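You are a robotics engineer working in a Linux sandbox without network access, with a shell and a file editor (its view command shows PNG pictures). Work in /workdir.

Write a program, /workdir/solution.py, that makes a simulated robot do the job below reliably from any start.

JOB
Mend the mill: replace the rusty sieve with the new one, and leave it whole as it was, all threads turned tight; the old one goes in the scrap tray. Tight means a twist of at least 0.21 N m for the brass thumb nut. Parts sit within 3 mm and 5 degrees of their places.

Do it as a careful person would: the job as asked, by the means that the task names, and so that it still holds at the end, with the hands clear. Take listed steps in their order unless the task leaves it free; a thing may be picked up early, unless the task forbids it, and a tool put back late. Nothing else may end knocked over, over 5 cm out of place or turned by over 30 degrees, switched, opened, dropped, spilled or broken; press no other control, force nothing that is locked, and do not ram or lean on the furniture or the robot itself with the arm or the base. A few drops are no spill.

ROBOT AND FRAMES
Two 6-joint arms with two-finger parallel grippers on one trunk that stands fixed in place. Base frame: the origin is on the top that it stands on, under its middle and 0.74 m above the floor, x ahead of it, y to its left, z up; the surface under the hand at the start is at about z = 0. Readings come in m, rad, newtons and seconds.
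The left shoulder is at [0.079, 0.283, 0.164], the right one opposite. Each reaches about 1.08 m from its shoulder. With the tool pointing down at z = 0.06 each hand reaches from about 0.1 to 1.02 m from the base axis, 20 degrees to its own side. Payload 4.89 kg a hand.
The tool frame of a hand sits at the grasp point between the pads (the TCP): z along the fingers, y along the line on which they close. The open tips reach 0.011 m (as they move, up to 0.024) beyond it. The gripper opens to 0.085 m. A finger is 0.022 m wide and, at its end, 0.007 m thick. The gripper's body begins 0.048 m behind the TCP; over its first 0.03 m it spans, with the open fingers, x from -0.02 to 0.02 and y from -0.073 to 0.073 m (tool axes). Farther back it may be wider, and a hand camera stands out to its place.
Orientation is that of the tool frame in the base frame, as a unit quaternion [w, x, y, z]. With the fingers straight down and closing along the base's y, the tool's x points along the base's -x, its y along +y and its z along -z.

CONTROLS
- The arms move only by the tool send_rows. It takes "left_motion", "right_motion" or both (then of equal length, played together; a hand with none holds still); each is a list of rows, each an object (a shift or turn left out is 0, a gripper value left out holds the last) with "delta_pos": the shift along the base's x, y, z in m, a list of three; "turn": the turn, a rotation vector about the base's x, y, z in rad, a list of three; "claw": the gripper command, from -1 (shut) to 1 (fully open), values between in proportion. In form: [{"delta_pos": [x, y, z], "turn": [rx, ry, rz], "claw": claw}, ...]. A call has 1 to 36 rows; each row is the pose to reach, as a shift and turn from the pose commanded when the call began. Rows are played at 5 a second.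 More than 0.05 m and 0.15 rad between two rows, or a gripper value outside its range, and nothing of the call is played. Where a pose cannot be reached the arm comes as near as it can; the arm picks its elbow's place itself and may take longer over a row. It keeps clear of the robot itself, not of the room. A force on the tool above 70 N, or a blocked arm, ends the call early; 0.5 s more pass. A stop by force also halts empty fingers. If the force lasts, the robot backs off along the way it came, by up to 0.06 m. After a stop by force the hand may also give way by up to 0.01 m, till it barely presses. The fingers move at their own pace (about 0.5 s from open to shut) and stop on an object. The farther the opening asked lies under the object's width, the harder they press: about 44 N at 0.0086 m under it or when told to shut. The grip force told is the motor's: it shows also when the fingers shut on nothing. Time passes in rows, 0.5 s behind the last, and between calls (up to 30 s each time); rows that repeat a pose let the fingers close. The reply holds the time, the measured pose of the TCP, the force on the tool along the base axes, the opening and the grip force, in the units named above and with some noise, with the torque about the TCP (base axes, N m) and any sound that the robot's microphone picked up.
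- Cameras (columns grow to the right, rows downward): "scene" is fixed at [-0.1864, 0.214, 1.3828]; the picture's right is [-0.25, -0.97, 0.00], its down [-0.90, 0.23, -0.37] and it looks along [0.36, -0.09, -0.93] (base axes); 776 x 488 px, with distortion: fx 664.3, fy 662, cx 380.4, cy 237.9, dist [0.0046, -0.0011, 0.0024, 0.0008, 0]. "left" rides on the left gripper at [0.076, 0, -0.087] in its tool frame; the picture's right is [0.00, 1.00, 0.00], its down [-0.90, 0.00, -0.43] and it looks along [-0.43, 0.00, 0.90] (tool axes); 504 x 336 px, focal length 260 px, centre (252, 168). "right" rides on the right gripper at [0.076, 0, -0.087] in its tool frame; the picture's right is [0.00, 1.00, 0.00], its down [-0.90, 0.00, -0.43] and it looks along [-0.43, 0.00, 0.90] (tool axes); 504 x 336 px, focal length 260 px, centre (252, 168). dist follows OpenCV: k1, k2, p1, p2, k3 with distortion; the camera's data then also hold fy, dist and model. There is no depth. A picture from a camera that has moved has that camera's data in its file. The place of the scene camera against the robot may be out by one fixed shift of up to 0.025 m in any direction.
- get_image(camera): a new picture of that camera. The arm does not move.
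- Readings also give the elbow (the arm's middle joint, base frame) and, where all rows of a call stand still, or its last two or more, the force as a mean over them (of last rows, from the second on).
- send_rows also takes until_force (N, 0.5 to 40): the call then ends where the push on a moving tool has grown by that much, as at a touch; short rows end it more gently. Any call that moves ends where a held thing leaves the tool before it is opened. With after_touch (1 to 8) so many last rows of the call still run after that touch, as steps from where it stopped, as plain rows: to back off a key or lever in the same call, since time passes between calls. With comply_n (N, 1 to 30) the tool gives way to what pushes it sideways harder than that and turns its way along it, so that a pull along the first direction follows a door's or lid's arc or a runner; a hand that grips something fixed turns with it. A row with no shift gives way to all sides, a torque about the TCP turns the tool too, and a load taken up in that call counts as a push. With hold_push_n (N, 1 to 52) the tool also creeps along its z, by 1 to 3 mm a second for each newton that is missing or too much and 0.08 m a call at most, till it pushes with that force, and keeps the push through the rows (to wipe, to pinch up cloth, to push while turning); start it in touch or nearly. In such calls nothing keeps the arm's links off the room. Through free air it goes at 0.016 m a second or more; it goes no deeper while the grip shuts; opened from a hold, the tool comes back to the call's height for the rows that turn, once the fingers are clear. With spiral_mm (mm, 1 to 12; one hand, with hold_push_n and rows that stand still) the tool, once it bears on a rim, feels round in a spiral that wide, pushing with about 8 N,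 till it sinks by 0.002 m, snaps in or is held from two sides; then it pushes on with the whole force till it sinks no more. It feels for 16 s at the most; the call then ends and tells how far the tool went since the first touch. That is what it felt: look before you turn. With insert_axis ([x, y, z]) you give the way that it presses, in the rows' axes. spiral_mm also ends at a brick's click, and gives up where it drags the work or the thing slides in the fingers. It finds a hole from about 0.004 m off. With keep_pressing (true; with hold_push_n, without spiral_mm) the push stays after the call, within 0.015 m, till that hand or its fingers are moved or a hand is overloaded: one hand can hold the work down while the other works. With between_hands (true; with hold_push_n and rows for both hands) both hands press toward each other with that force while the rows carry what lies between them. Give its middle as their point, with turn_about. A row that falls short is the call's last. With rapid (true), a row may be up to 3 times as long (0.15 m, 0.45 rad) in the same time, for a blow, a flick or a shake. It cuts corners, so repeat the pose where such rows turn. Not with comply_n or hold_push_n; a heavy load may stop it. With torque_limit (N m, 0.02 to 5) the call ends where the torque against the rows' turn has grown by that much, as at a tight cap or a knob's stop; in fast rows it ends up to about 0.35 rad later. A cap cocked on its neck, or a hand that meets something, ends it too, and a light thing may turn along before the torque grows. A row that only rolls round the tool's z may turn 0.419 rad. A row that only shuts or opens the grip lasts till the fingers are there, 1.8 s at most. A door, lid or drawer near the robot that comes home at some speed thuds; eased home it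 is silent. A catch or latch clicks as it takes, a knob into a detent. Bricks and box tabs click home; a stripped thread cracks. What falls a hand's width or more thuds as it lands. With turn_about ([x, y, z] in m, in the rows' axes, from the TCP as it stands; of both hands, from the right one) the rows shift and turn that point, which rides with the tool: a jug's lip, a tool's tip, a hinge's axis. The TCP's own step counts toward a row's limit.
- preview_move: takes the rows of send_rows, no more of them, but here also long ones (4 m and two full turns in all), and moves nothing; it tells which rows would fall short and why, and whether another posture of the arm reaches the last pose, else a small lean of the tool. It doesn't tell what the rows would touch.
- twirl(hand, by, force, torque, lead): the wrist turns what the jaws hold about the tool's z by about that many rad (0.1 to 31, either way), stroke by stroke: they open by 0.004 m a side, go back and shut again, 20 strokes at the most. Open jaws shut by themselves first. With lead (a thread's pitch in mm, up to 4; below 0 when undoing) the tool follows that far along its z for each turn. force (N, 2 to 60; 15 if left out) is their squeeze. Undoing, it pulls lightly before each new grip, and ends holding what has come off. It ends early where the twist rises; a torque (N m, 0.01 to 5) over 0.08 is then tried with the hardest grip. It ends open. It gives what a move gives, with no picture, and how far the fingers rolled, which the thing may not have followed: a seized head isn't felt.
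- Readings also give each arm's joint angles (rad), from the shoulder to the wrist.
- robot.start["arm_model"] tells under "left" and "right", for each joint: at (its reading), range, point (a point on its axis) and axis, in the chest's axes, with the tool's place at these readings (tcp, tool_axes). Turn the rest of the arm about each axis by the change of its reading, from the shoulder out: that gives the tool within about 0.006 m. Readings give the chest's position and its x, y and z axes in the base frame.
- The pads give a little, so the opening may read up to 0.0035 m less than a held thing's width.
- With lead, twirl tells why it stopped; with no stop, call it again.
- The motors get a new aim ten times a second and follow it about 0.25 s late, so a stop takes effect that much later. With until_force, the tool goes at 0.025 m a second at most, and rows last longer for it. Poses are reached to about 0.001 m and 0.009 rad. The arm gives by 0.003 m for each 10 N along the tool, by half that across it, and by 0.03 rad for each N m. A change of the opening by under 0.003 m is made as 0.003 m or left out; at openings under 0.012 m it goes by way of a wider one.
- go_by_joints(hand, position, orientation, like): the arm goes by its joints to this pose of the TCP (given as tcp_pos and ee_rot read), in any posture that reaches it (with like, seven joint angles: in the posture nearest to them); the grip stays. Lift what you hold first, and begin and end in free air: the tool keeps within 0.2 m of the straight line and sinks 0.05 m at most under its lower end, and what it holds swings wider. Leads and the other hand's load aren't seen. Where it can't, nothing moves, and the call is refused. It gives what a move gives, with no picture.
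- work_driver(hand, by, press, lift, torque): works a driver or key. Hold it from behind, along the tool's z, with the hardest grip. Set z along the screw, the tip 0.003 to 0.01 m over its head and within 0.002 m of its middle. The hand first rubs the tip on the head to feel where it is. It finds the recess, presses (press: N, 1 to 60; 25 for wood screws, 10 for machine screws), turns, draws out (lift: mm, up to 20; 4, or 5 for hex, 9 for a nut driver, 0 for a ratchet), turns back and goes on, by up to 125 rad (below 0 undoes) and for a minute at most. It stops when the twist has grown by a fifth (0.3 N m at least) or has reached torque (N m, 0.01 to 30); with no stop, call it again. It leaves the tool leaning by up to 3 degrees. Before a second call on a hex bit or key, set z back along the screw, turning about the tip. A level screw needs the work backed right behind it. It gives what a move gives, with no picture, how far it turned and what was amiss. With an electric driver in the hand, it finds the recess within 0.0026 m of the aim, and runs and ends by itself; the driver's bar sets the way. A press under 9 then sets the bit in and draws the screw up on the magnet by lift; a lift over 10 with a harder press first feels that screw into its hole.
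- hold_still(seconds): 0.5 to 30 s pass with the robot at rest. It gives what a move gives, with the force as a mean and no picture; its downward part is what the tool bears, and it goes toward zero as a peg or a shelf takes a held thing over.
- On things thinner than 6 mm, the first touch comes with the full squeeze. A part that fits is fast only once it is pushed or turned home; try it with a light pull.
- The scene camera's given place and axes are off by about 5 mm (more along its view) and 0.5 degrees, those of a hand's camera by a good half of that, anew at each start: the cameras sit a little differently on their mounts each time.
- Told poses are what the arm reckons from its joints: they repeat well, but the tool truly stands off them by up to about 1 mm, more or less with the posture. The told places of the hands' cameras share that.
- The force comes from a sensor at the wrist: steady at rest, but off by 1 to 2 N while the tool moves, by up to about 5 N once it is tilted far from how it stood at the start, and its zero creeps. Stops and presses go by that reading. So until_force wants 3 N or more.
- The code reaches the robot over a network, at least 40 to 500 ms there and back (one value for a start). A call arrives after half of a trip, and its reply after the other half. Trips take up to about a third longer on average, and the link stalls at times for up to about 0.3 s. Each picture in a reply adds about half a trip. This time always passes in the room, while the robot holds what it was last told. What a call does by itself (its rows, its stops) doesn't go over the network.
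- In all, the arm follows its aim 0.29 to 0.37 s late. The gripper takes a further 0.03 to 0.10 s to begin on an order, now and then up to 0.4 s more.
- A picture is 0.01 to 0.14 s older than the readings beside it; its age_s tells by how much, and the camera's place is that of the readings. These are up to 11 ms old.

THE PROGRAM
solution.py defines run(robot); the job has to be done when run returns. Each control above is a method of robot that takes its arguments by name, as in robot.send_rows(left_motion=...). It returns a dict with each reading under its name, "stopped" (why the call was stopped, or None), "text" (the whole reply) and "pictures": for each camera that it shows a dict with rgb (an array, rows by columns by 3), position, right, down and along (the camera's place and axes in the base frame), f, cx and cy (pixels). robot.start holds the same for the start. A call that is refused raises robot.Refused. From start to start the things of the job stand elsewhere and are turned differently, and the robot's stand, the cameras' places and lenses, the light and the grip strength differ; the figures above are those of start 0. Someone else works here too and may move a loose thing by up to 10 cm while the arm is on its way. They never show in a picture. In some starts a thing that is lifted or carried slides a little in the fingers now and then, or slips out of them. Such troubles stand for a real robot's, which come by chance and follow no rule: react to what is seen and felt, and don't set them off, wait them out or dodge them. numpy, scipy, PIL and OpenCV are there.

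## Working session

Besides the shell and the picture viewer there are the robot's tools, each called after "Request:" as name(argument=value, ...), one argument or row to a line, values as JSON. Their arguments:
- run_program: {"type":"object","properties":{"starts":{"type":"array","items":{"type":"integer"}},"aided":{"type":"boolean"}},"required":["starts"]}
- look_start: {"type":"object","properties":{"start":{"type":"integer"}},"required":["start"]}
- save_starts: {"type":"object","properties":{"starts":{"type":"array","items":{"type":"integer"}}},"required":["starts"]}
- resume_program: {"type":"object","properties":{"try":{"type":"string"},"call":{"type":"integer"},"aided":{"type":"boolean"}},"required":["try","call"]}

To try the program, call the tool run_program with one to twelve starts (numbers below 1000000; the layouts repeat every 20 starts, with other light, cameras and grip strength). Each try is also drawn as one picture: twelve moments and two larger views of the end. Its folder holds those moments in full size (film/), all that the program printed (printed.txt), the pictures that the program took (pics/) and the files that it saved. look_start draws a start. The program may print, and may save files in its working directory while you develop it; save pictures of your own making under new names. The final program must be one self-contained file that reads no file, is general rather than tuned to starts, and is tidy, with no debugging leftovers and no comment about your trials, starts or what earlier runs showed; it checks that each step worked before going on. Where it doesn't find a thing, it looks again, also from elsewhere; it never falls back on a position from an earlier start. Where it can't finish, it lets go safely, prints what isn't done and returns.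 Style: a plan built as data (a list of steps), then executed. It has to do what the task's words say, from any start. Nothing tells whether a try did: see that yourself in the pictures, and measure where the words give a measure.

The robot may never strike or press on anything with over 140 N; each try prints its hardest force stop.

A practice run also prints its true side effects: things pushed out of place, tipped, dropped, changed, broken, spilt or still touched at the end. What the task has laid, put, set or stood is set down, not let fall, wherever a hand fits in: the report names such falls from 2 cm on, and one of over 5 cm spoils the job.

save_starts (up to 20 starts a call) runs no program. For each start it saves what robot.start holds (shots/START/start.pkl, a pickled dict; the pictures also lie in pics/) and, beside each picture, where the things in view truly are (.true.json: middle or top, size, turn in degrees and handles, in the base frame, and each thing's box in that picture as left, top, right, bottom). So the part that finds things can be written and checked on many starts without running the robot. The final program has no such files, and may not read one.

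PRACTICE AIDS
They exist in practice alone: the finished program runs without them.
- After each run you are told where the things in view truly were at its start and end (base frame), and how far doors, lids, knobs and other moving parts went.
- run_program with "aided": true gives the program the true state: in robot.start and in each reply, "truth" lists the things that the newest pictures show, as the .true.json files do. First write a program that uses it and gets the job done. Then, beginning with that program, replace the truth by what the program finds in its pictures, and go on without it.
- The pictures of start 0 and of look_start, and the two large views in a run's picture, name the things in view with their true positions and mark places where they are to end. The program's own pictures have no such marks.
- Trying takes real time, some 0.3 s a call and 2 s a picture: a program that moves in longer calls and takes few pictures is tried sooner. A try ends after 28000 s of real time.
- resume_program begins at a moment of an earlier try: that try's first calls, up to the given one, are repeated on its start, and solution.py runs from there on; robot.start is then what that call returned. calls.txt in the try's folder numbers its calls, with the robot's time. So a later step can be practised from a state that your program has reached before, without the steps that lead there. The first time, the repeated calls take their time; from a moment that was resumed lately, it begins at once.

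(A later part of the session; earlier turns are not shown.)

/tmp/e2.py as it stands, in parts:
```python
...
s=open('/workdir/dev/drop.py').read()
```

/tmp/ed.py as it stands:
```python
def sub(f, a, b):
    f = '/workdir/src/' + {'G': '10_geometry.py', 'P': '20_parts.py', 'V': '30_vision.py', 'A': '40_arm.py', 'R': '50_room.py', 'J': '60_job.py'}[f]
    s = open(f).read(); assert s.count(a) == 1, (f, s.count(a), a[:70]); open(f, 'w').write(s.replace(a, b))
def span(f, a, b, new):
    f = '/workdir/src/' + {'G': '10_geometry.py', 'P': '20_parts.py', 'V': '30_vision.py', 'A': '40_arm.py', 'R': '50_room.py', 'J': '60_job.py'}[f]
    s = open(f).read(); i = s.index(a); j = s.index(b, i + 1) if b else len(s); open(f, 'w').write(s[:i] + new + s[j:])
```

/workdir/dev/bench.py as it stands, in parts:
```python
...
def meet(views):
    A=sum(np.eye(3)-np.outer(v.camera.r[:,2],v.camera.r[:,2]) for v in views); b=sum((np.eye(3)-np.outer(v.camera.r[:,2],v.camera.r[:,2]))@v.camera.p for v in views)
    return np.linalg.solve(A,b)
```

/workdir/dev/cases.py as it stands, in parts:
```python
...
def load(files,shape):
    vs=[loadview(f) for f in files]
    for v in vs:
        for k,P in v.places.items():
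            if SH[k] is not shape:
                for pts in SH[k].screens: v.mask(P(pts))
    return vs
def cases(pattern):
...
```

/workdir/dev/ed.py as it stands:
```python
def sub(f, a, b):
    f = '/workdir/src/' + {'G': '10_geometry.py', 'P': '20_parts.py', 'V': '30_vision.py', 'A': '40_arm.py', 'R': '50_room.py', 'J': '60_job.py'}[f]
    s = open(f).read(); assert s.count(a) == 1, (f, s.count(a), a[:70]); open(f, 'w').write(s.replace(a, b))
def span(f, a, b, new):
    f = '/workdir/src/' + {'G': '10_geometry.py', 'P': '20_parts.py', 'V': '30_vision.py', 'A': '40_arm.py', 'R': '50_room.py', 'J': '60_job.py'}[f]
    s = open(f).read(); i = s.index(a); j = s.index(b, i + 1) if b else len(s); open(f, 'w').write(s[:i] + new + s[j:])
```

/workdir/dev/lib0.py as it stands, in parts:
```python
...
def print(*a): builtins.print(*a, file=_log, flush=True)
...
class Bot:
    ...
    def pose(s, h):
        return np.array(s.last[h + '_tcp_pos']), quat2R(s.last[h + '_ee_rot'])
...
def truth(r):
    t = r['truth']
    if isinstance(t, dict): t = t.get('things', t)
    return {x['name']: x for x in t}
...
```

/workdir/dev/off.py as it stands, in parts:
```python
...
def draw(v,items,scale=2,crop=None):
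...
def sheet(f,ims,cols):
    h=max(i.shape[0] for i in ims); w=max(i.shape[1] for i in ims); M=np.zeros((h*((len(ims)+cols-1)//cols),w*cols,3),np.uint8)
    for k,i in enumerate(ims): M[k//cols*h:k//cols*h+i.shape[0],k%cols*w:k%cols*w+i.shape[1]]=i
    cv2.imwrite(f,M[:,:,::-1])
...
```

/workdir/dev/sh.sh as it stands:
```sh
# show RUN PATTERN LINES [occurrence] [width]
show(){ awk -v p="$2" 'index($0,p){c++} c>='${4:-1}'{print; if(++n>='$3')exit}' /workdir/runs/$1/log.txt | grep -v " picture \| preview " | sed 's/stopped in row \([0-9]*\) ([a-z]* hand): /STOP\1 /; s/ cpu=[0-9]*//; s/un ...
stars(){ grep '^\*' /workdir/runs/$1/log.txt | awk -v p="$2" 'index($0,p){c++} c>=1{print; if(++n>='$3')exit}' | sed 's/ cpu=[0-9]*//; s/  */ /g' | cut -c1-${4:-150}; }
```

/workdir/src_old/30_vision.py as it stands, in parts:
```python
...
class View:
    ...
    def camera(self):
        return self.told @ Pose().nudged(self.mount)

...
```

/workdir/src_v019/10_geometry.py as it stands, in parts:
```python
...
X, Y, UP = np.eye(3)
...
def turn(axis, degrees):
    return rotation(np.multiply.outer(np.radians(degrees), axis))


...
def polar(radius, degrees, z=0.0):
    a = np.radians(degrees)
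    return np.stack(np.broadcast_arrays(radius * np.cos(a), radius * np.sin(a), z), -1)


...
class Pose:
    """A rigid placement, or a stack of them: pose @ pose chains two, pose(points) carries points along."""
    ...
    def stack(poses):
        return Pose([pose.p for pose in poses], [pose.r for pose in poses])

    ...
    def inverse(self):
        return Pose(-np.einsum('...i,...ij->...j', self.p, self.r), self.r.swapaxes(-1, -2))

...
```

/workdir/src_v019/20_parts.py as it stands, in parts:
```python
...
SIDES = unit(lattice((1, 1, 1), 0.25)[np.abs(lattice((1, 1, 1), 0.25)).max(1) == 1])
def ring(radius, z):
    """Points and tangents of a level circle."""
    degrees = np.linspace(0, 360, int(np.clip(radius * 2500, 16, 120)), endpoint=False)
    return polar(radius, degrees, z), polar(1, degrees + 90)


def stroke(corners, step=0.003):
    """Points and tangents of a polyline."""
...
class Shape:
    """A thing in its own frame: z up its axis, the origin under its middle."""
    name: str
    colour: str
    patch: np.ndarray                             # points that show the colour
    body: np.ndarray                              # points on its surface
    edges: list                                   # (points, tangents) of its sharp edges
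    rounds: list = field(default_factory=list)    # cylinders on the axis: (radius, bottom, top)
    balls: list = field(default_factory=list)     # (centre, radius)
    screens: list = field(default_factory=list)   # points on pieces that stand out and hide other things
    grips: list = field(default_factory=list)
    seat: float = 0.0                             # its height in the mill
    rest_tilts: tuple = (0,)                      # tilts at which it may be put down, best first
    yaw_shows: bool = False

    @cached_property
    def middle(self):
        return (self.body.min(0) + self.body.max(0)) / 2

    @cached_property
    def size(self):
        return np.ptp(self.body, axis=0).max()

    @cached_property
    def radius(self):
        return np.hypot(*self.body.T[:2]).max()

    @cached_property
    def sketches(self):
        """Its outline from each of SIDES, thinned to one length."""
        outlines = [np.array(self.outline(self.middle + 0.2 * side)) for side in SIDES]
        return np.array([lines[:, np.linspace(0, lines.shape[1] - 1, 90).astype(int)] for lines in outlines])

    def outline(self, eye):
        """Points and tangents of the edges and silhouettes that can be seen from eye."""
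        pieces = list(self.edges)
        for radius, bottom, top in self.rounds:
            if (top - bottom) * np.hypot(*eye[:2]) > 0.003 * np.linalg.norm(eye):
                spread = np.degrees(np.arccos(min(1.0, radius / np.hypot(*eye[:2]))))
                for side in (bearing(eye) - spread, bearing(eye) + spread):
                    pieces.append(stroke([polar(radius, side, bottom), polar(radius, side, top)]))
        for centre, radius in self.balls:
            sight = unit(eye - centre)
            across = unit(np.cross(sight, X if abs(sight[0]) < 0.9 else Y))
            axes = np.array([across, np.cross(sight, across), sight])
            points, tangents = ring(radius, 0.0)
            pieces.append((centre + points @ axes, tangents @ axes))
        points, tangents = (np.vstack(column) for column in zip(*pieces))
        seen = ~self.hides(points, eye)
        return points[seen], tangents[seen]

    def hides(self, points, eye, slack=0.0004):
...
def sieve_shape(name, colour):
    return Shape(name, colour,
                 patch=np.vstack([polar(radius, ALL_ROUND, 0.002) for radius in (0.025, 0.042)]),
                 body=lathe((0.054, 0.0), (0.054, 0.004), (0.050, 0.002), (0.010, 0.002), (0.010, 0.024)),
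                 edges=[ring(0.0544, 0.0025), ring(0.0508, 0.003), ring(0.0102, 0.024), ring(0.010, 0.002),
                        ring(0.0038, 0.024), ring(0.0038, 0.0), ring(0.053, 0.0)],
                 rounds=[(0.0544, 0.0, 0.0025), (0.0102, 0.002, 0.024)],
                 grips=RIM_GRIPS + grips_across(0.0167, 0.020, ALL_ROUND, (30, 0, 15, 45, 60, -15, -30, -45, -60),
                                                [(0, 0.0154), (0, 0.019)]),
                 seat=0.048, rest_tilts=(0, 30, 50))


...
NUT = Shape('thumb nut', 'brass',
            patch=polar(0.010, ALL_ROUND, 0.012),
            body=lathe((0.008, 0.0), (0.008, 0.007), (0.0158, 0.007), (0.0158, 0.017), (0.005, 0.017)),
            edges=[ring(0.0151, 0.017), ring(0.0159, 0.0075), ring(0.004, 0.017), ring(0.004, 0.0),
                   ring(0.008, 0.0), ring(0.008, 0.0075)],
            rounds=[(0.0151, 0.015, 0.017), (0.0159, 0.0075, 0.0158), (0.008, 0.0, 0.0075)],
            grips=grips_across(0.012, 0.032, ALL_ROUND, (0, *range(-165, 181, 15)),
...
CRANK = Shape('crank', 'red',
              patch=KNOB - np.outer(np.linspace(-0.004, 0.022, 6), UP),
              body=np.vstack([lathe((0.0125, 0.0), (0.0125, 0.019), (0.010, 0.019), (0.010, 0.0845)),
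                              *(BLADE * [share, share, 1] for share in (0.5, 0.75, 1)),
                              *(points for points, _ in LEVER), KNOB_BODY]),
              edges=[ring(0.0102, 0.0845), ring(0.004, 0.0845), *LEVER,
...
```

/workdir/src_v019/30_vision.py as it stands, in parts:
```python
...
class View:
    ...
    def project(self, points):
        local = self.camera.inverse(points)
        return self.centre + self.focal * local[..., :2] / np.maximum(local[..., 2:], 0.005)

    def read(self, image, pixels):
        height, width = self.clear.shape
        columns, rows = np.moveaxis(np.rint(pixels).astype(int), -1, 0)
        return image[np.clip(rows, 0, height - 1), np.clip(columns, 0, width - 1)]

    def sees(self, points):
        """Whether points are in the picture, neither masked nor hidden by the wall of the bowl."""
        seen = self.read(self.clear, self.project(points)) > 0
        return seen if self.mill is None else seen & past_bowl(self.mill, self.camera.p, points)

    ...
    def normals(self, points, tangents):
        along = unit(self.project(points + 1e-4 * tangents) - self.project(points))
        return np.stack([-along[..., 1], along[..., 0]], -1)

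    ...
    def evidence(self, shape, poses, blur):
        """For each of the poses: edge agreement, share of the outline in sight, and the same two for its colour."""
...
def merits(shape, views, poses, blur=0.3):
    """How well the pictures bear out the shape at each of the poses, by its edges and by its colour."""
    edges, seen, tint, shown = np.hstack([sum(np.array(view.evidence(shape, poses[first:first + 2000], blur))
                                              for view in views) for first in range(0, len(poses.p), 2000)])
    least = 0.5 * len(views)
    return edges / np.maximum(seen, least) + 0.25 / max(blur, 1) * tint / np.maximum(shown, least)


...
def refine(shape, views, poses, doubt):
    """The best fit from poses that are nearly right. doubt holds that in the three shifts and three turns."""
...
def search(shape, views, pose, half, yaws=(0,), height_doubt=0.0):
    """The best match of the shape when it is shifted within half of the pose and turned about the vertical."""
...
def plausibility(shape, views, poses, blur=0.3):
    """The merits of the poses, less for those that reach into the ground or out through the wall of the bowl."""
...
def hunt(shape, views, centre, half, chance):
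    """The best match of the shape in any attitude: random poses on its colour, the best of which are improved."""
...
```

View /tmp/s.png

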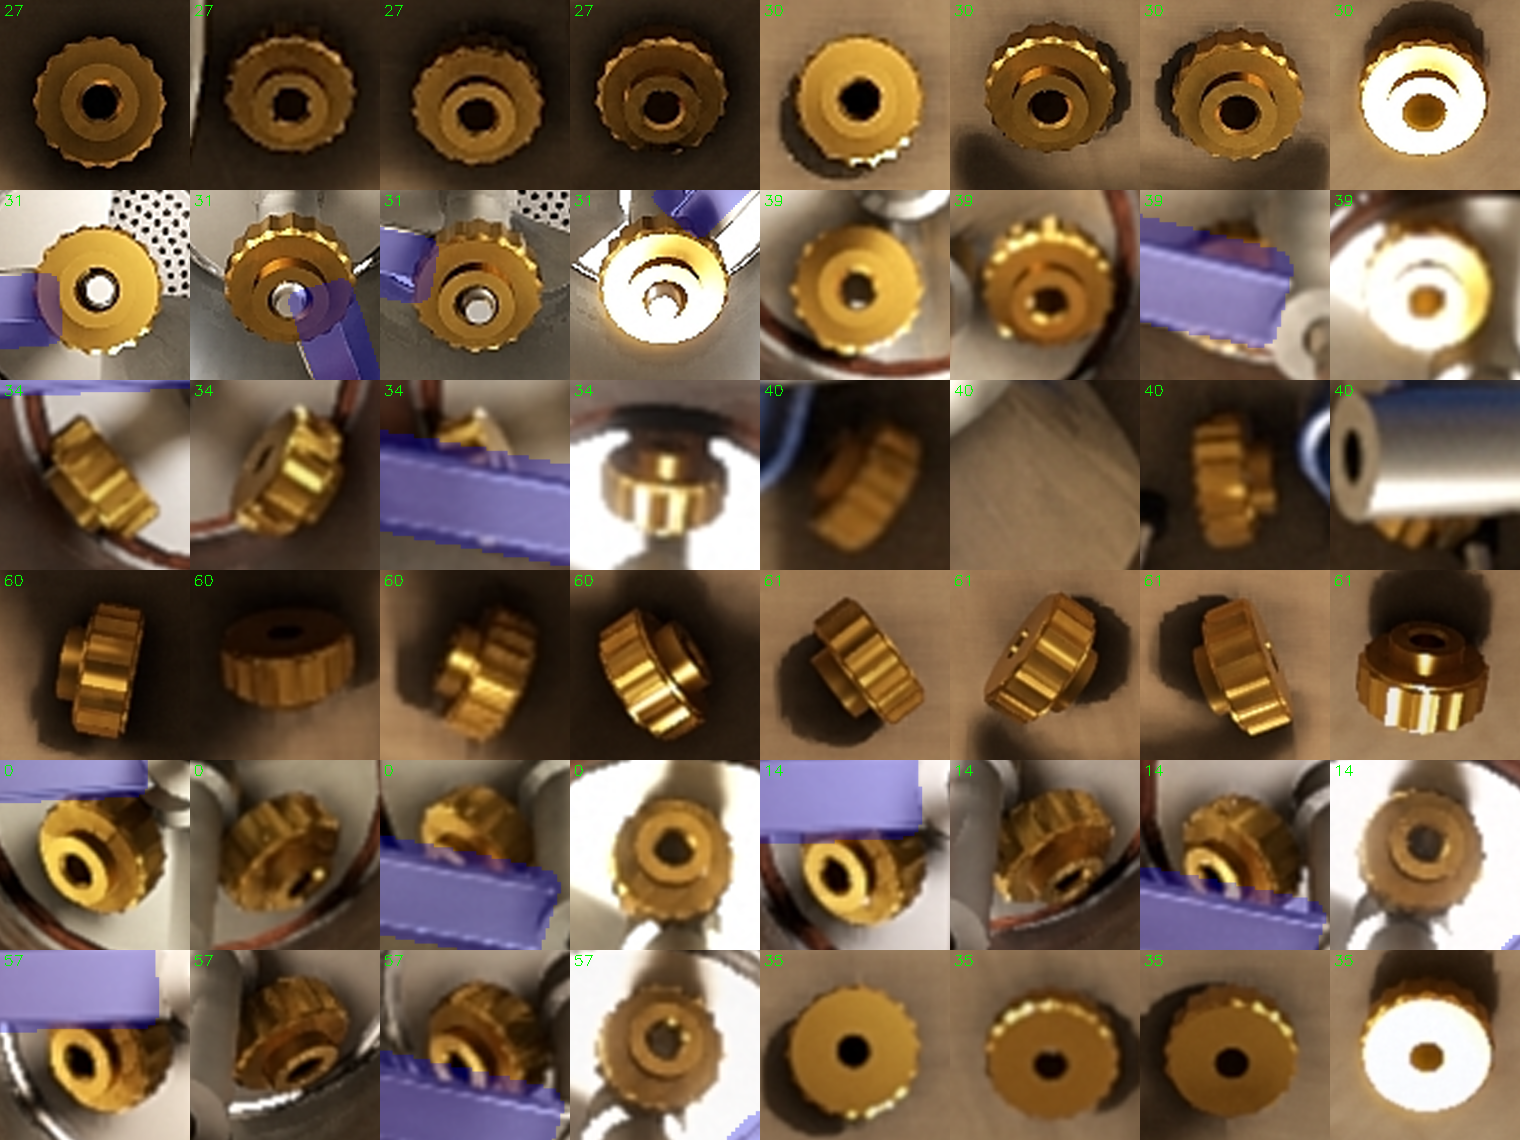

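```bash
cd /workdir && cat > dev/truth.py <<'E'
exec(open('/workdir/dev/cases.py').read())
C=pickle.load(open('/workdir/dev/cases.pkl','rb'))
def true_fit(c,vs):
    shape=NAMES[c['name']]; t=c['truth']; P=[]
    for az in range(0,360,10):
        for yaw in (range(0,360,10) if shape.yaw_shows else (0,)):
            r=turn(polar(1,az),t['tilt'])@turn(UP,yaw); P.append(Pose(np.array(t['centre'])-r@c['mid'],r))
    P=Pose.stack(P); m=merits(shape,vs,P,1.5)
    return refine(shape,vs,P[np.argsort(-m)[:3]],[0.001]*3+[0.02]*3)
if __name__=='__main__' and sys.argv[1]=='fit':
    for i,c in enumerate(C):
        shape=NAMES[c['name']]; vs=load(c['far']+c['near'],shape); m=true_fit(c,vs); c['true']=(m.pose.p,m.pose.r)
        g=re.search(r'tilt=(\S+) merit=(\S+)',c['line'])
        if shape is not CRANK and (abs(float(g[1])-c['truth']['tilt'])>8 or c['truth']['tilt']>170): print(i,c['name'],c['truth']['tilt'],'found',g.groups(),f"true {m.pose.tilt:.0f} {m.merit:.2f}",np.round((m.pose(np.array(c['mid']))-c['truth']['centre'])*1000,1),np.round(sum(np.array(v.evidence(shape,Pose.stack([m.pose]),0.3))[:,0] for v in vs)/len(vs),2))
    pickle.dump(C,open('/workdir/dev/cases.pkl','wb'))
E
python3 dev/truth.py fit
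```

```text
0 brass thumb nut 133 found ('11.5', '0.74') true 134 0.80 [-0.4 -0.8  0.5] [0.46 0.81 0.78 0.85]
5 brass thumb nut 180 found ('83.3', '0.48') true 180 0.11 [1.4 0.8 0.6] [0.06 0.15 0.   0.15]
12 new sieve 134 found ('123.2', '0.86') true 135 0.74 [-0.1  0.1  0.7] [0.44 0.8  0.67 0.88]
13 brass thumb nut 179 found ('5.2', '0.65') true 179 0.73 [ 0.7 -1.3 -0.1] [0.42 0.8  0.6  0.77]
14 brass thumb nut 137 found ('159.6', '0.65') true 137 0.74 [ 2.  -0.6 -0.2] [0.47 0.82 0.59 0.88]
16 brass thumb nut 180 found ('12.2', '0.91') true 180 0.83 [ 0.1 -0.7 -0.1] [0.6  0.99 0.91 1.  ]
18 rusty sieve 38 found ('142.5', '0.96') true 38 0.94 [-0.4 -1.3 -0.6] [0.69 1.   0.99 1.  ]
24 rusty sieve 180 found ('177.6', '1.11') true 178 1.11 [-0.2  1.7  2. ] [0.86 1.   1.   1.  ]
25 rusty sieve 180 found ('178.2', '1.11') true 178 1.11 [0.1 1.8 1.9] [0.74 0.87 0.86 0.86]
26 rusty sieve 180 found ('178.4', '1.12') true 179 1.12 [-0.2  0.9  1.8] [0.77 0.88 0.87 0.87]
27 brass thumb nut 180 found ('4.6', '1.01') true 180 0.95 [ 1.5  0.6 -0.4] [0.69 0.96 0.91 0.97]
30 brass thumb nut 180 found ('2.1', '0.85') true 180 0.88 [ 0.7  0.5 -0.1] [0.67 1.   0.85 1.  ]
31 brass thumb nut 179 found ('3.1', '0.84') true 178 0.74 [0.8 0.2 0.2] [0.5  0.89 0.63 0.92]
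32 brass thumb nut 179 found ('3.4', '0.84') true 178 0.68 [0.4 0.7 0.2] [0.39 0.77 0.5  0.75]
33 brass thumb nut 180 found ('1.6', '0.83') true 180 0.86 [ 0.7  0.6 -0. ] [0.67 1.   0.79 1.  ]
34 brass thumb nut 89 found ('30.9', '0.48') true 88 0.48 [ 1.4 -1.  -0.2] [0.24 0.8  0.54 0.77]
39 brass thumb nut 179 found ('5.3', '0.84') true 178 0.79 [0.7 0.1 0.7] [0.53 0.85 0.53 0.8 ]
40 brass thumb nut 90 found ('45.5', '0.47') true 90 0.49 [-0.3 -0.6  1.2] [0.26 0.78 0.53 0.8 ]
51 new sieve 154 found ('78.9', '0.62') true 155 0.92 [-1.9 -1.4  1.4] [0.63 0.78 0.36 0.8 ]
52 brass thumb nut 179 found ('3.9', '0.77') true 179 0.65 [ 0.3 -1.6  0.1] [0.39 0.85 0.65 0.85]
53 brass thumb nut 13 found ('35.8', '0.37') true 13 0.75 [ 0.5 -0.8 -0.1] [0.29 0.38 0.33 0.38]
58 brass thumb nut 180 found ('93.9', '0.43') true 180 0.00 [0. 0. 0.] [0. 0. 0. 0.]
59 brass thumb nut 179 found ('3.9', '0.86') true 178 0.72 [0.6 0.8 0.5] [0.48 0.88 0.63 0.91]
60 brass thumb nut 90 found ('23.2', '0.63') true 89 0.50 [0.4 1.  0.3] [0.29 1.   0.84 1.  ]
61 brass thumb nut 90 found ('26.0', '0.56') true 90 0.55 [ 0.7  0.4 -0.1] [0.32 1.   0.91 1.  ]
```

```bash
cd /workdir && cat > /tmp/c2.py <<'E'
exec(open('/workdir/dev/truth.py').read().replace("__name__=='__main__'","False"))
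ims=[]
for i in map(int,sys.argv[1:]):
    c=C[i]; shape=NAMES[c['name']]
    for v in load(c['near'],shape)[:4]:
        d=np.linalg.norm(v.camera.p-c['truth']['centre']); P=Pose(*c['true'])
        im=draw(v,[(shape,P)],6,(np.array(c['truth']['centre']),260*shape.size*0.62/d)); im=cv2.resize(im,(380,380)); cv2.putText(im,str(i),(3,15),0,.5,(0,255,0),1); ims.append(im)
sheet('/tmp/s.png',ims,4)
E
python3 /tmp/c2.py 61 31 24
```

```text
(no output)
```

View /tmp/s.png

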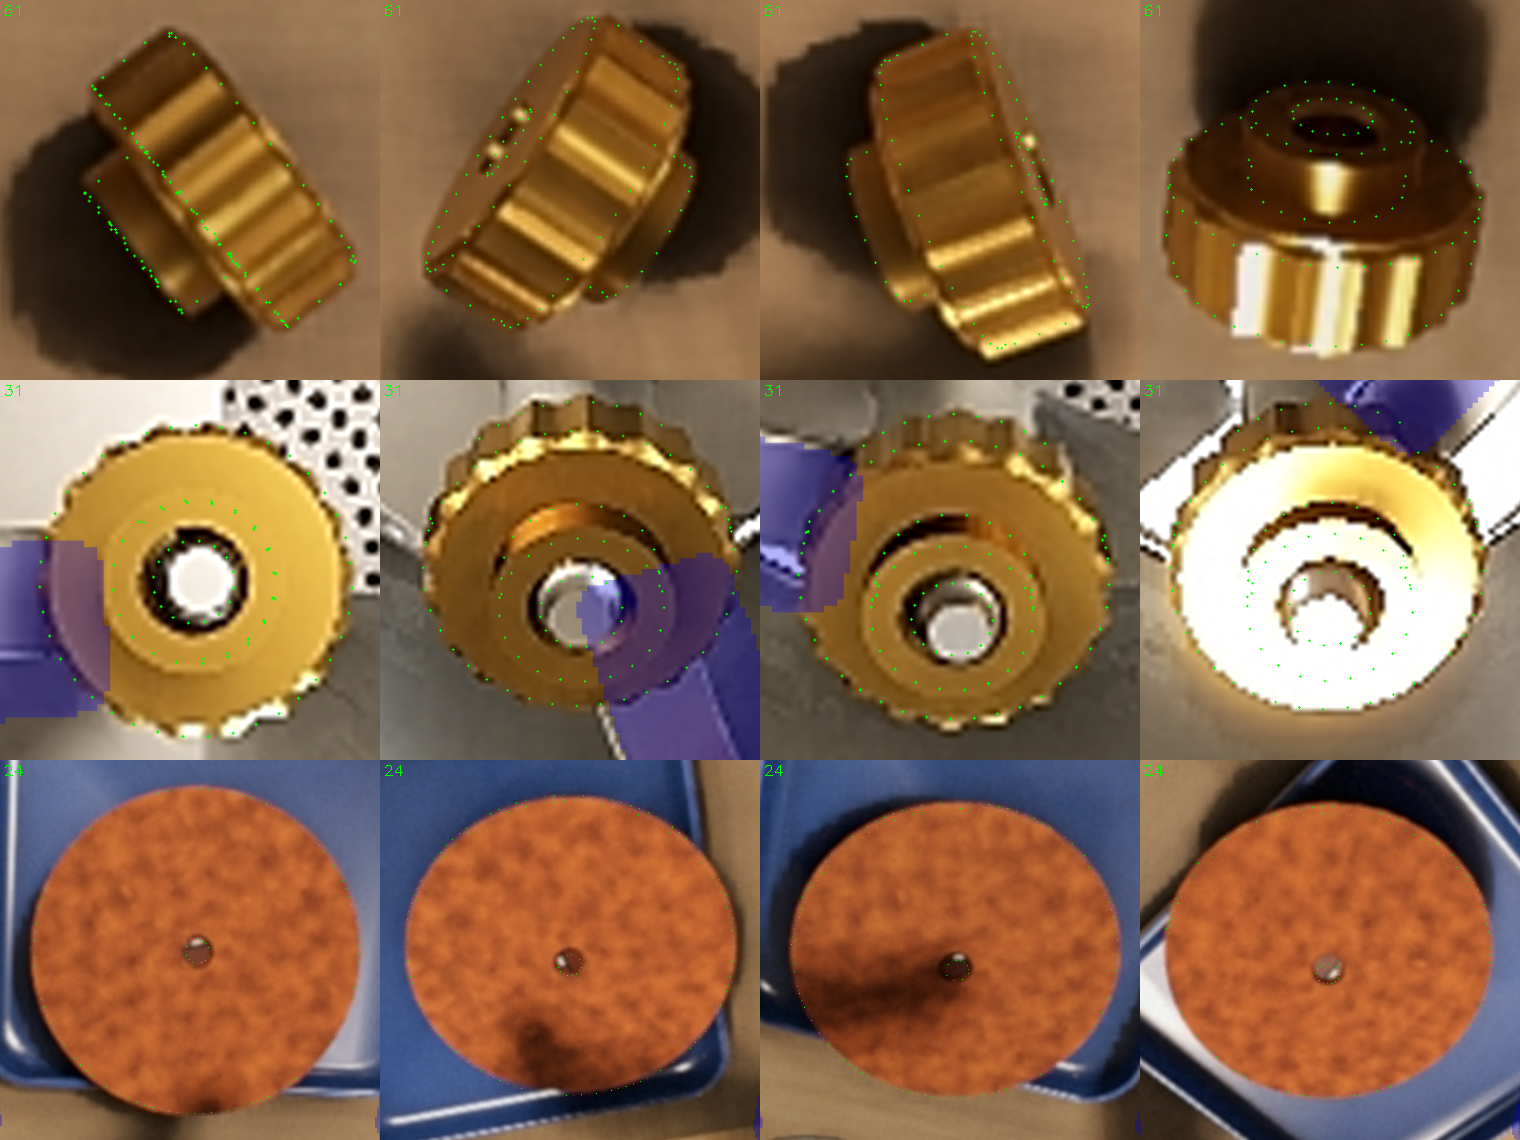

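```bash
cd /workdir && cat > /tmp/f1.py <<'E'
exec(open('/workdir/dev/truth.py').read().replace("__name__=='__main__'","False"))
# refit rings of the sieve's underside and the nut's with true centres
def fit(idx,rings,doubt):
  for i in idx:
    c=C[i]; shape=NAMES[c['name']]; vs=load(c['far']+c['near'],shape); P=Pose(*c['true']); out=[]
    P=P+(c['truth']['centre'][2]-P(np.array(c['mid']))[2])*UP
    for r,z in rings:
        def sc(n):
            s=replace(shape,edges=[ring(r+n[0],z+n[1])],rounds=[]); return [(v,s,P+[n[2],n[3],0]) for v in vs]
        # brute force on r and z
        best=max(((merits(replace(shape,edges=[ring(r+a,z+b)],rounds=[]),vs,Pose.stack([P]),0.3)[0],r+a,z+b) for a in np.arange(-0.002,0.0021,0.0003) for b in (-0.001,0,0.001)))
        out.append(np.round(np.array(best)*[1,1000,1000],2))
    print(i,c['name'],c['truth']['tilt'],out,flush=True)
import functools
def sk(self):
    o=np.array(self.edges[0]); o=o[:,np.linspace(0,o.shape[1]-1,90).astype(int)]; return np.broadcast_to(o,(len(SIDES),)+o.shape)
Shape.sketches=property(sk)
fit([24,25,26,15,10],[(0.054,0.0),(0.0045,0.0)],0)
fit([27,30,33],[(0.0155,0.0075),(0.008,0.0),(0.004,0)],0)
fit([8,29,48,56],[(0.054,0.003),(0.0508,0.003),(0.004,0.024),(0.010,0.024)],0)
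E
python3 /tmp/f1.py
```

```text
24 rusty sieve 180 [array([ 1.2, 54.7,  1. ]), array([1.01, 5.5 , 0.  ])]
25 rusty sieve 180 [array([ 1.21, 54.4 ,  0.  ]), array([1.01, 5.5 , 0.  ])]
26 rusty sieve 180 [array([ 1.2, 54.4,  0. ]), array([ 0.97,  5.8 , -1.  ])]
15 new sieve 154 [array([ 1.19, 54.7 ,  1.  ]), array([0.95, 6.1 , 0.  ])]
10 rusty sieve 139 [array([ 1.1, 54.1,  1. ]), array([1. , 5.8, 0. ])]
27 brass thumb nut 180 [array([ 1.06, 16.2 ,  8.5 ]), array([1.02, 9.  , 0.  ]), array([1.11, 4.1 , 1.  ])]
30 brass thumb nut 180 [array([ 0.96, 16.2 ,  8.5 ]), array([1.02, 6.  , 1.  ]), array([1.12, 4.4 , 1.  ])]
33 brass thumb nut 180 [array([ 0.96, 15.9 ,  8.5 ]), array([1.03, 6.  , 1.  ]), array([1.08, 5.3 , 0.  ])]
8 new sieve 0 [array([ 1.2, 55. ,  2. ]), array([ 1.02, 52.7 ,  4.  ]), array([ 1.21,  3.8 , 24.  ]), array([ 0.99, 10.1 , 23.  ])]
29 new sieve 0 [array([ 1.2, 54.7,  2. ]), array([ 1.03, 52.7 ,  4.  ]), array([ 1.22,  4.4 , 24.  ]), array([ 0.91,  9.8 , 23.  ])]
48 rusty sieve 0 [array([ 1.11, 54.4 ,  2.  ]), array([ 1. , 52.7,  4. ]), array([ 1.19,  4.4 , 24.  ]), array([ 1.07,  9.5 , 23.  ])]
56 rusty sieve 0 [array([ 1.18, 54.4 ,  2.  ]), array([ 1.1, 52.7,  4. ]), array([ 1.22,  4.1 , 24.  ]), array([ 1.1,  9.5, 24. ])]
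```

```bash
cd /workdir && cat > /tmp/e.py <<'E'
exec(open('/workdir/dev/ed.py').read())
sub('P',"""    screens: list = field(default_factory=list) ""","""    accents: list = field(default_factory=list)   # lines that count once more in telling one attitude from another
    screens: list = field(default_factory=list) """)
span('P',"    @cached_property\n    def sketches","        for radius, bottom, top in self.rounds:\n            if (top",'''    @cached_property
    def sketches(self):
        """Its outline and accents from each of SIDES, as a fixed number of points spread evenly over the picture."""
        sketches = []
        for side in SIDES:
            lines = np.array(self.outline(self.middle + 0.2 * side, self.accents))
            length = np.cumsum(np.linalg.norm(np.cross(lines[1], side), axis=1))
            sketches.append(lines[:, np.searchsorted(length, np.linspace(0, length[-1], 90))])
        return np.array(sketches)

    def outline(self, eye, accents=()):
        """Points and tangents of the edges and silhouettes that can be seen from eye."""
        pieces = [*self.edges, *accents]
''')
sub('P',"""ring(0.0038, 0.024), ring(0.0038, 0.0), ring(0.053, 0.0)],""","""ring(0.0041, 0.024), ring(0.0056, 0.0), ring(0.0544, 0.0)],
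                 accents=[ring(0.0041, 0.024), ring(0.0056, 0.0)] * 4,""")
sub('P',"""            rounds=[(0.0151, 0.015, 0.017)""","""            accents=[ring(0.004, 0.017), ring(0.0043, 0.0)] * 2 + [
                stroke(polar(0.0159, degrees, np.array([0.009, 0.015])), 0.0015) for degrees in range(0, 360, 15)],
            rounds=[(0.0151, 0.015, 0.017)""")
E
python3 /tmp/e.py && cat > dev/b2.py <<'E'
exec(open('/workdir/dev/truth.py').read().replace("__name__=='__main__'","False"))
part=int(sys.argv[1]); names=sys.argv[2]; out={}
idx=[i for i,c in enumerate(C) if any(n in c['name'] for n in names.split(',')) and i not in (3,5,44,51,53,58)]
for i in idx[part::2]:
    c=C[i]; shape=NAMES[c['name']]; near=load(c['near'],shape); vs=load(c['far'],shape)+near
    rng=np.random.default_rng(int(sys.argv[3]) if len(sys.argv)>3 else 0); t0=time.time()
    m=max(hunt(shape,vs,meet(near),(0.012+0.6*shape.size,)*3,rng) for _ in range(2))
    T=refine(shape,vs,[Pose(*c['true'])],[0.001]*3+[0.02]*3); T.merit=plausibility(shape,vs,Pose.stack([T.pose]))[0]
    ang=np.degrees(np.arccos(np.clip(m.pose.r[:,2]@T.pose.r[:,2],-1,1))); e=(m.pose(np.array(c['mid']))-c['truth']['centre'])*1000
    print('BAD ' if ang>12 or np.linalg.norm(e)>4 else 'ok  ',i,c['name'][:9],c['truth']['tilt'],f'found {m.pose.tilt:.0f} {m.merit:.2f} true {T.merit:.2f} ang {ang:.0f}',np.round(e,1),f'{time.time()-t0:.0f}s',flush=True)
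E
(python3 dev/b2.py 0 nut,sieve > /tmp/o0 & python3 dev/b2.py 1 nut,sieve > /tmp/o1; wait); sort -k3,3 -k5,5n /tmp/o0 /tmp/o1 | sed 's/  */ /g'
```

```text
Still running in the background as job /tmp/bash_jobs.1000/a6a86767faf5 (pid 6348).
```

```bash
cd /workdir && . dev/sh.sh; grep -n '!!!!!\|=====' runs/019_start43/log.txt | cut -c1-120 | tail -22; show 019_start43 "===== screw the thumb" 34
```

```text
4:* ===== find the mill cpu=0
8:* ===== sight in the right camera cpu=1
19:* ===== sight in the left camera cpu=2
31:* ===== find the handle, the tray and the new sieve cpu=3
37:* ===== unscrew the thumb nut cpu=4
109:* ===== lay the thumb nut aside cpu=5
110:* ===== lay the crank aside cpu=5
128:* !!!!! lay the crank aside: the crank slipped out of the fingers cpu=6
177:* ===== put the rusty sieve in the scrap tray cpu=28
200:* !!!!! put the rusty sieve in the scrap tray: the rusty sieve slipped out of the fingers cpu=29
308:* ===== seat the new sieve cpu=88
336:* ===== put the crank back cpu=89
364:* ===== put the thumb nut on the post cpu=90
383:* !!!!! put the thumb nut on the post: the thumb nut slipped out of the fingers cpu=91
428:* !!!!! put the thumb nut on the post: the left hand was held up on its way cpu=116
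607:* ===== screw the thumb nut tight cpu=173
626:* !!!!! screw the thumb nut tight: the fingers did not get the thumb nut cpu=174
679:* !!!!! screw the thumb nut tight: the thumb nut slipped out of the fingers cpu=197
820:* !!!!! screw the thumb nut tight: the thumb nut slipped out of the fingers cpu=269
866:* !!!!! screw the thumb nut tight: the thumb nut slipped out of the fingers cpu=293
980:* ===== inspect the mill cpu=318
990:* ===== take the hands away cpu=318
* ===== screw the thumb nut tight
#570 [1374] l [239.9 62.1 214.6] yaw=-29/0 w=50.0 F=[-0.5, -0.2, -0.9] Mz=-0.04 
#571 [1379] l [377.2 193. 214.9] yaw=-136/20 w=55.3 F=[0.0, -1.6, -0.2] Mz=-0.08 
#572 [1382] l [377.3 193.2 166.5] yaw=-136/20 w=55.3 F=[0.4, -1.3, 0.0] Mz=-0.07 {'uf': 6} 
* handle 1.00 mill p=[241.4 60.6 0. ] yaw=44.6 tilt=0.0 merit=0.00 ERR=[ 0.1 -0.7 0. ] trueyaw=-90.0 truetilt=0
#574 [1384] l [376. 193.3 166.4] yaw=-135/20 w=55.3 F=[0.6, -1.7, -0.4] Mz=-0.1 
#575 [1388] l [363. 180.2 114.3] yaw=-135/20 w=55.3 F=[0.4, -0.5, -0.1] Mz=-0.07 {'uf': 5} 
#576 [1390] l [363.3 180.2 114.5] yaw=-135/20 w=25.2 F=[0.3, -1.0, -0.1] Mz=-0.23 
#577 [1396] r [235.3 61.9 215.5] yaw=175/0 w=50.0 F=[0.6, -1.1, 0.6] Mz=0.01 
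* confirm thumb nut p=[245.5 60.6 146. ] yaw=30.3 tilt=0.0 merit=0.77 ERR=[ 4.5 -0.4 7.5] trueyaw=75.0 truetilt=179
#579 [1398] r [244.8 60.5 215.7] yaw=175/0 w=50.0 F=[0.2, -0.4, 0.0] Mz=0.01 
#580 [1399] r [244.7 60.7 214.7] yaw=175/0 w=50.0 F=[0.3, -0.2, 0.6] Mz=0.01 {'uf': 6} 
* confirm thumb nut p=[246.3 60.6 146. ] yaw=30.3 tilt=0.0 merit=0.88 ERR=[ 5.3 -0.4 7.5] trueyaw=75.0 truetilt=179
#582 [1401] r [246.3 60.5 213.7] yaw=175/0 w=50.0 F=[-0.1, -0.5, 1.0] Mz=0.01 
#583 [1404] r [246.2 60.6 174.1] yaw=175/0 w=50.0 F=[0.3, -0.7, 0.7] Mz=0.01 {'uf': 5} 
#584 [1406] r [246.3 60.7 174.4] yaw=175/0 w=22.8 F=[0.5, 0.1, 1.7] Mz=0.01 
* !!!!! screw the thumb nut tight: the fingers did not get the thumb nut
#585 [1407] r [246.2 60.7 173.3] yaw=175/0 w=38.1 F=[0.8, -0.5, 0.6] Mz=0.02 
#586 [1410] r [246.4 60. 214. ] yaw=175/0 w=38.1 F=[0.4, -0.8, 0.4] Mz=0.01 {'uf': 8} 
#587 [1411] l [363.2 180.4 114.5] yaw=-136/20 w=49.6 F=[0.1, -0.8, -0.2] Mz=-0.07 
#588 [1413] l [377.3 194.7 170.6] yaw=-135/20 w=49.6 F=[-0.2, -1.5, -0.9] Mz=-0.09 
#589 [1415] l [377.3 194.6 215.3] yaw=-136/20 w=49.6 F=[0.5, -1.2, -1.1] Mz=-0.1 
#590 [1420] l [420.4 419.9 360.3] yaw=0/0 w=49.6 F=[-0.5, -0.6, -0.2] Mz=-0.04 
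#591 [1427] r [328.8 -1.5 368.8] yaw=-0/25 w=85.2 F=[0.4, -0.2, -0.3] Mz=-0.02 
* mill mill p=[241. 62.5 0. ] yaw=0.0 tilt=0.0 merit=0.99 ERR=[-0.9 0.8 0. ] trueyaw=-91.0 truetilt=0
#594 [1430] r [276.6 59.1 275.6] yaw=-0/25 w=85.2 F=[0.5, -0.3, 0.5] Mz=-0.03 
#597 [1436] r [255.6 99.2 274. ] yaw=-105/0 w=85.2 F=[0.4, -1.0, 0.7] Mz=0.02 
#600 [1441] r [208.9 48.9 273.3] yaw=15/0 w=85.2 F=[0.8, -0.3, 0.9] Mz=0.01 
```

```bash
cd /workdir && cat /tmp/bash_jobs.1000/a6a86767faf5/stdout /tmp/bash_jobs.1000/a6a86767faf5/stderr; . dev/sh.sh; sed -n '655,680p' runs/019_start43/log.txt | grep -v " picture \| preview " | sed 's/  */ /g' | cut -c1-170
```

```text
ok 2 brass thu 0 found 3 0.84 true 0.80 ang 1 [-0.7 -0.6 -0.2] 35s
ok 35 brass thu 0 found 4 0.97 true 0.98 ang 2 [ 0.7 -0.9 -0.7] 35s
ok 43 brass thu 0 found 3 0.95 true 0.91 ang 1 [ 0.5 -1.1 -0.4] 34s
ok 50 brass thu 0 found 2 0.96 true 0.96 ang 1 [-1.1 -0.4 -0.7] 33s
ok 6 brass thu 0 found 7 1.02 true 1.01 ang 6 [2.4 0.7 0.7] 35s
ok 62 brass thu 0 found 3 0.97 true 0.93 ang 1 [ 0.5 1.3 -0.4] 33s
ok 49 brass thu 1 found 5 0.84 true 0.81 ang 3 [-1.3 -0.3 -0.6] 34s
ok 1 brass thu 18 found 15 0.82 true 0.81 ang 4 [ 1.6 -0.4 0.3] 33s
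ok 34 brass thu 89 found 87 0.68 true 0.65 ang 2 [ 1.5 -1. -0.3] 31s
ok 40 brass thu 90 found 87 0.59 true 0.58 ang 2 [-0.4 -0.6 1.9] 37s
ok 60 brass thu 90 found 87 0.77 true 0.69 ang 2 [0.4 0.8 0.8] 35s
ok 61 brass thu 90 found 88 0.79 true 0.77 ang 2 [ 0.6 0.5 -0.1] 18s
ok 0 brass thu 133 found 139 0.82 true 0.79 ang 4 [-0.5 -0.7 0.9] 34s
ok 57 brass thu 136 found 143 0.78 true 0.71 ang 6 [1.1 1. 0.6] 35s
ok 14 brass thu 137 found 142 0.79 true 0.72 ang 4 [ 2.1 -0.5 -0.3] 33s
BAD 13 brass thu 179 found 4 0.72 true 0.67 ang 176 [ 0.6 -1.4 -4.9] 35s
BAD 31 brass thu 179 found 3 0.75 true 0.69 ang 178 [ 0.8 0.5 -5.1] 35s
BAD 32 brass thu 179 found 3 0.74 true 0.64 ang 176 [ 0.5 1.1 -5.1] 30s
BAD 39 brass thu 179 found 5 0.80 true 0.77 ang 177 [ 0.4 0.2 -2.7] 35s
BAD 52 brass thu 179 found 5 0.74 true 0.66 ang 175 [ 0.1 -1.4 -3.5] 33s
BAD 59 brass thu 179 found 3 0.77 true 0.67 ang 178 [ 0.4 1. -4.8] 27s
BAD 16 brass thu 180 found 7 0.86 true 0.80 ang 173 [-0.2 -0.1 -2. ] 35s
BAD 27 brass thu 180 found 1 0.94 true 0.91 ang 179 [ 1.3 0.5 -3.7] 35s
ok 30 brass thu 180 found 179 0.85 true 0.85 ang 0 [0.8 0.6 0. ] 34s
ok 33 brass thu 180 found 178 0.85 true 0.85 ang 1 [0.8 0.7 0. ] 35s
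ok 11 new sieve 0 found 1 1.10 true 1.08 ang 0 [ 1.4 1.3 -0.2] 59s
ok 29 new sieve 0 found 1 1.11 true 1.11 ang 0 [-0.5 -1.2 -0.4] 61s
ok 8 new sieve 0 found 0 1.09 true 1.09 ang 0 [-0.5 -1.1 -0.1] 61s
ok 28 new sieve 90 found 87 0.64 true 0.60 ang 2 [-0.7 -0.6 0.9] 38s
ok 12 new sieve 134 found 134 0.75 true 0.70 ang 0 [-0.2 1.5 0.2] 36s
ok 4 new sieve 138 found 139 0.80 true 0.75 ang 0 [-0.1 -0. -0.3] 42s
ok 15 new sieve 154 found 153 1.10 true 1.10 ang 0 [ 0.2 -0.7 0.4] 34s
ok 48 rusty sie 0 found 0 1.03 true 1.03 ang 0 [-1.6 -1. -0.9] 41s
ok 56 rusty sie 0 found 0 1.10 true 1.09 ang 0 [-0.2 1.3 -0.7] 37s
ok 7 rusty sie 0 found 0 1.05 true 1.04 ang 0 [ 1.9 -0.3 -0.2] 45s
ok 18 rusty sie 38 found 38 1.01 true 1.00 ang 0 [-0.3 -1.2 -0.7] 39s
ok 55 rusty sie 72 found 72 1.00 true 1.00 ang 0 [-0.3 1.6 1.5] 38s
ok 47 rusty sie 98 found 98 0.91 true 0.91 ang 0 [-2.1 -1.2 0.8] 39s
ok 10 rusty sie 139 found 138 1.08 true 1.07 ang 0 [ 0.6 -0.2 0.2] 33s
ok 24 rusty sie 180 found 179 1.13 true 1.12 ang 0 [-0.1 1.2 -0.4] 57s
ok 25 rusty sie 180 found 179 1.15 true 1.14 ang 0 [ 0. 1.4 -0.1] 48s
ok 26 rusty sie 180 found 179 1.15 true 1.13 ang 0 [-0.4 0.6 -0. ] 47s
#620 [1480] r [252.3 64.1 214.7] yaw=15/0 w=85.2 F=[0.7, -0.4, 0.9] Mz=-0.01 
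#621 [1484] r [234.5 70.6 214.8] yaw=135/0 w=85.2 F=[1.0, -0.5, 0.7] Mz=-0.01 
#622 [1486] r [234.3 70.8 191.6] yaw=135/0 w=85.2 F=[0.5, -0.3, 0.4] Mz=0.01 {'until_force': 6} 
* hunt near thumb nut p=[241.2 62.6 133.7] yaw=94.3 tilt=3.9 merit=0.86 ERR=[ 0.4 1.1 -4.8] trueyaw=75.0 truetilt=179 cpu=195
* choose right margin 0.005 thick 0.032 cost 0.00 take 4/4 leave -1/0 exits 3 thumb nut p=[360.4 -63.3 12. ] yaw=88.9 tilt=0.0 merit=0.00 cpu=196
#628 [1507] r [234.4 70.3 214.8] yaw=135/0 w=85.2 F=[0.5, -0.6, 0.7] Mz=-0.01 
#629 [1512] r [243.2 58.1 214.9] yaw=4/4 w=50.3 F=[0.6, 0.0, 0.4] Mz=0.01 
* confirm thumb nut p=[241.4 62.8 133.7] yaw=94.3 tilt=3.9 merit=0.90 ERR=[ 0.6 1.2 -4.9] trueyaw=75.0 truetilt=179 cpu=196
#631 [1514] r [243.2 58.1 214.9] yaw=4/4 w=50.3 F=[0.5, 0.1, 0.8] Mz=0.02 
#632 [1515] r [243.2 58.2 201.5] yaw=4/4 w=50.3 F=[0.4, 0.0, 0.8] Mz=0.03 {'until_force': 6} 
* confirm thumb nut p=[241.2 62.6 133.3] yaw=94.3 tilt=4.1 merit=0.84 ERR=[ 0.5 1.1 -5.2] trueyaw=75.0 truetilt=179 cpu=196
#634 [1519] r [242.2 60.1 161.2] yaw=4/4 w=50.3 F=[0.9, -0.5, 0.9] Mz=0.02 {'until_force': 5} 
#635 [1520] r [242.4 61.3 161.3] yaw=4/4 w=50.3 F=[0.6, -1.2, 0.9] Mz=0.01 
#636 [1523] r [242.3 60.5 160.8] yaw=4/4 w=31.3 F=[2.1, -3.4, 1.3] Mz=0.01 
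* confirm thumb nut p=[241.1 62.9 132.9] yaw=94.3 tilt=4.2 merit=0.79 ERR=[ 0.4 0.4 -5.6] trueyaw=77.0 truetilt=178 cpu=197
#638 [1526] r [242.3 61.7 191. ] yaw=4/4 w=31.3 F=[0.4, -1.2, -0.2] Mz=-0.01 {'until_force': 5} 
#639 [1529] r [277. 25.7 191. ] yaw=4/4 w=31.3 F=[0.2, -0.3, 0.6] Mz=-0.01 {'until_force': 5} 
#640 [1531] r [276.9 25.8 193.9] yaw=4/4 w=31.3 F=[0.5, -0.2, 0.2] Mz=0.0 {'until_force': 5} 
#641 [1533] r [360.1 -62.8 193.7] yaw=-1/1 w=23.1 F=[0.4, -0.2, 0.4] Mz=0.01 stopped in row 6 (right hand): the held thing left the tool; heard: thud
* !!!!! screw the thumb nut tight: the thumb nut slipped out of the fingers cpu=197
#642 [1534] r [360.3 -62.9 193.6] yaw=-1/1 w=50.3 F=[0.2, -0.3, 0.6] Mz=0.01 
```

```bash
cd /workdir && cat > /tmp/f2.py <<'E'
exec(open('/workdir/dev/truth.py').read().replace("__name__=='__main__'","False"))
def piece(vs,P,pieces,blur):
    num=den=0
    for v in vs:
        pts,tan=(np.vstack(c) for c in zip(*pieces)); ok=~NUT.hides(pts,P.inverse(v.camera.p)); pts,tan=P(pts[ok]),tan[ok]@P.r.T
        if not len(pts): continue
        nx,ny=v.normals(pts,tan).T; seen=v.sees(pts); g=v.read(cv2.GaussianBlur(v.grain,(0,0),blur),v.project(pts))
        num+=((g[:,0]*(nx*nx-ny*ny)+g[:,1]*2*nx*ny)*seen).sum(); den+=seen.sum()
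    return num/max(den,1)
FLIP=Pose(0.012*UP)@Pose(r=turn(X,180))@Pose(-0.012*UP)
for i in (2,35,43,50,6,62,49,1,13,31,32,39,52,59,16,27,30,33):
    c=C[i]; vs=load(c['far']+c['near'],NUT); T=Pose(*c['true'])
    A=refine(NUT,vs,[T],[0.003]*3+[0.1]*3); B=refine(NUT,vs,[T@FLIP+dz*UP for dz in (-0.003,0,0.003)],[0.003]*3+[0.1]*3)
    U,D=(A,B) if c['truth']['tilt']<90 else (B,A)
    print(i,c['truth']['tilt'],f'up {U.merit:.2f} down {D.merit:.2f}','blank',np.round([piece(vs,U.pose,[ring(r,0.017)],0.3) for r in (0.007,0.008,0.009,0.010,0.011,0.012)],2),'collar',np.round([piece(vs,D.pose,[ring(r,z)],0.3) for r,z in ((0.008,0),(0.0085,0),(0.008,0.0075),(0.0085,0.0075),(0.0043,0),(0.0159,0.0075),(0.016,0.0085))],2))
E
python3 /tmp/f2.py | sed 's/  */ /g'
```

```text
2 0 up 0.80 down 0.57 blank [ 0.18 0.01 0.01 -0.01 0.03 0.21] collar [0.15 0.2 0.02 0.02 0.26 0.8 0.77]
35 0 up 0.98 down 0.73 blank [0.43 0.22 0.09 0.1 0.22 0.42] collar [0.24 0.23 0.22 0.16 0.64 0.78 0.81]
43 0 up 0.92 down 0.62 blank [0.32 0.18 0.04 0.08 0.2 0.39] collar [0.25 0.2 0.18 0.09 0.35 0.78 0.82]
50 0 up 0.95 down 0.68 blank [0.38 0.22 0.09 0.11 0.22 0.39] collar [0.21 0.17 0.21 0.16 0.55 0.74 0.77]
6 0 up 1.01 down 0.77 blank [0.59 0.3 0.08 0.13 0.29 0.5 ] collar [0.35 0.33 0.28 0.18 0.49 0.82 0.83]
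62 0 up 0.95 down 0.71 blank [0.34 0.22 0.11 0.12 0.22 0.33] collar [0.24 0.21 0.24 0.18 0.54 0.78 0.8 ]
49 1 up 0.82 down 0.53 blank [ 0.04 -0.11 -0.13 -0.12 -0.04 0.13] collar [ 0.02 -0.01 -0.06 -0.09 0.41 0.52 0.53]
1 18 up 0.82 down 0.49 blank [-0.09 -0.12 -0.09 -0.04 0.05 0.25] collar [ 0.01 -0.02 -0.18 -0.14 0.29 0.69 0.65]
13 179 up 0.71 down 0.66 blank [0.4 0.3 0.34 0.29 0.17 0.25] collar [0.27 0.39 0.36 0.34 0.67 0.54 0.54]
31 179 up 0.74 down 0.69 blank [0.59 0.35 0.44 0.41 0.24 0.26] collar [0.41 0.51 0.41 0.45 0.54 0.68 0.68]
32 179 up 0.70 down 0.65 blank [0.57 0.31 0.34 0.32 0.18 0.22] collar [0.34 0.32 0.48 0.38 0.52 0.63 0.65]
39 179 up 0.76 down 0.76 blank [0.54 0.5 0.43 0.36 0.28 0.32] collar [0.49 0.52 0.43 0.45 0.81 0.67 0.66]
52 179 up 0.71 down 0.65 blank [0.27 0.22 0.2 0.13 0.02 0.11] collar [0.21 0.27 0.19 0.22 0.68 0.52 0.51]
59 179 up 0.77 down 0.68 blank [0.55 0.35 0.38 0.38 0.23 0.28] collar [0.39 0.47 0.39 0.43 0.55 0.65 0.62]
16 180 up 0.75 down 0.80 blank [0.35 0.39 0.48 0.36 0.31 0.37] collar [0.44 0.53 0.34 0.38 0.78 0.72 0.7 ]
27 180 up 0.93 down 0.92 blank [0.67 0.61 0.6 0.63 0.59 0.57] collar [0.63 0.74 0.51 0.56 0.86 0.82 0.82]
30 180 up 0.84 down 0.84 blank [0.68 0.5 0.55 0.52 0.37 0.45] collar [0.54 0.59 0.51 0.54 0.81 0.72 0.73]
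33 180 up 0.84 down 0.85 blank [0.69 0.56 0.5 0.39 0.35 0.42] collar [0.47 0.54 0.55 0.5 0.82 0.77 0.75]
```

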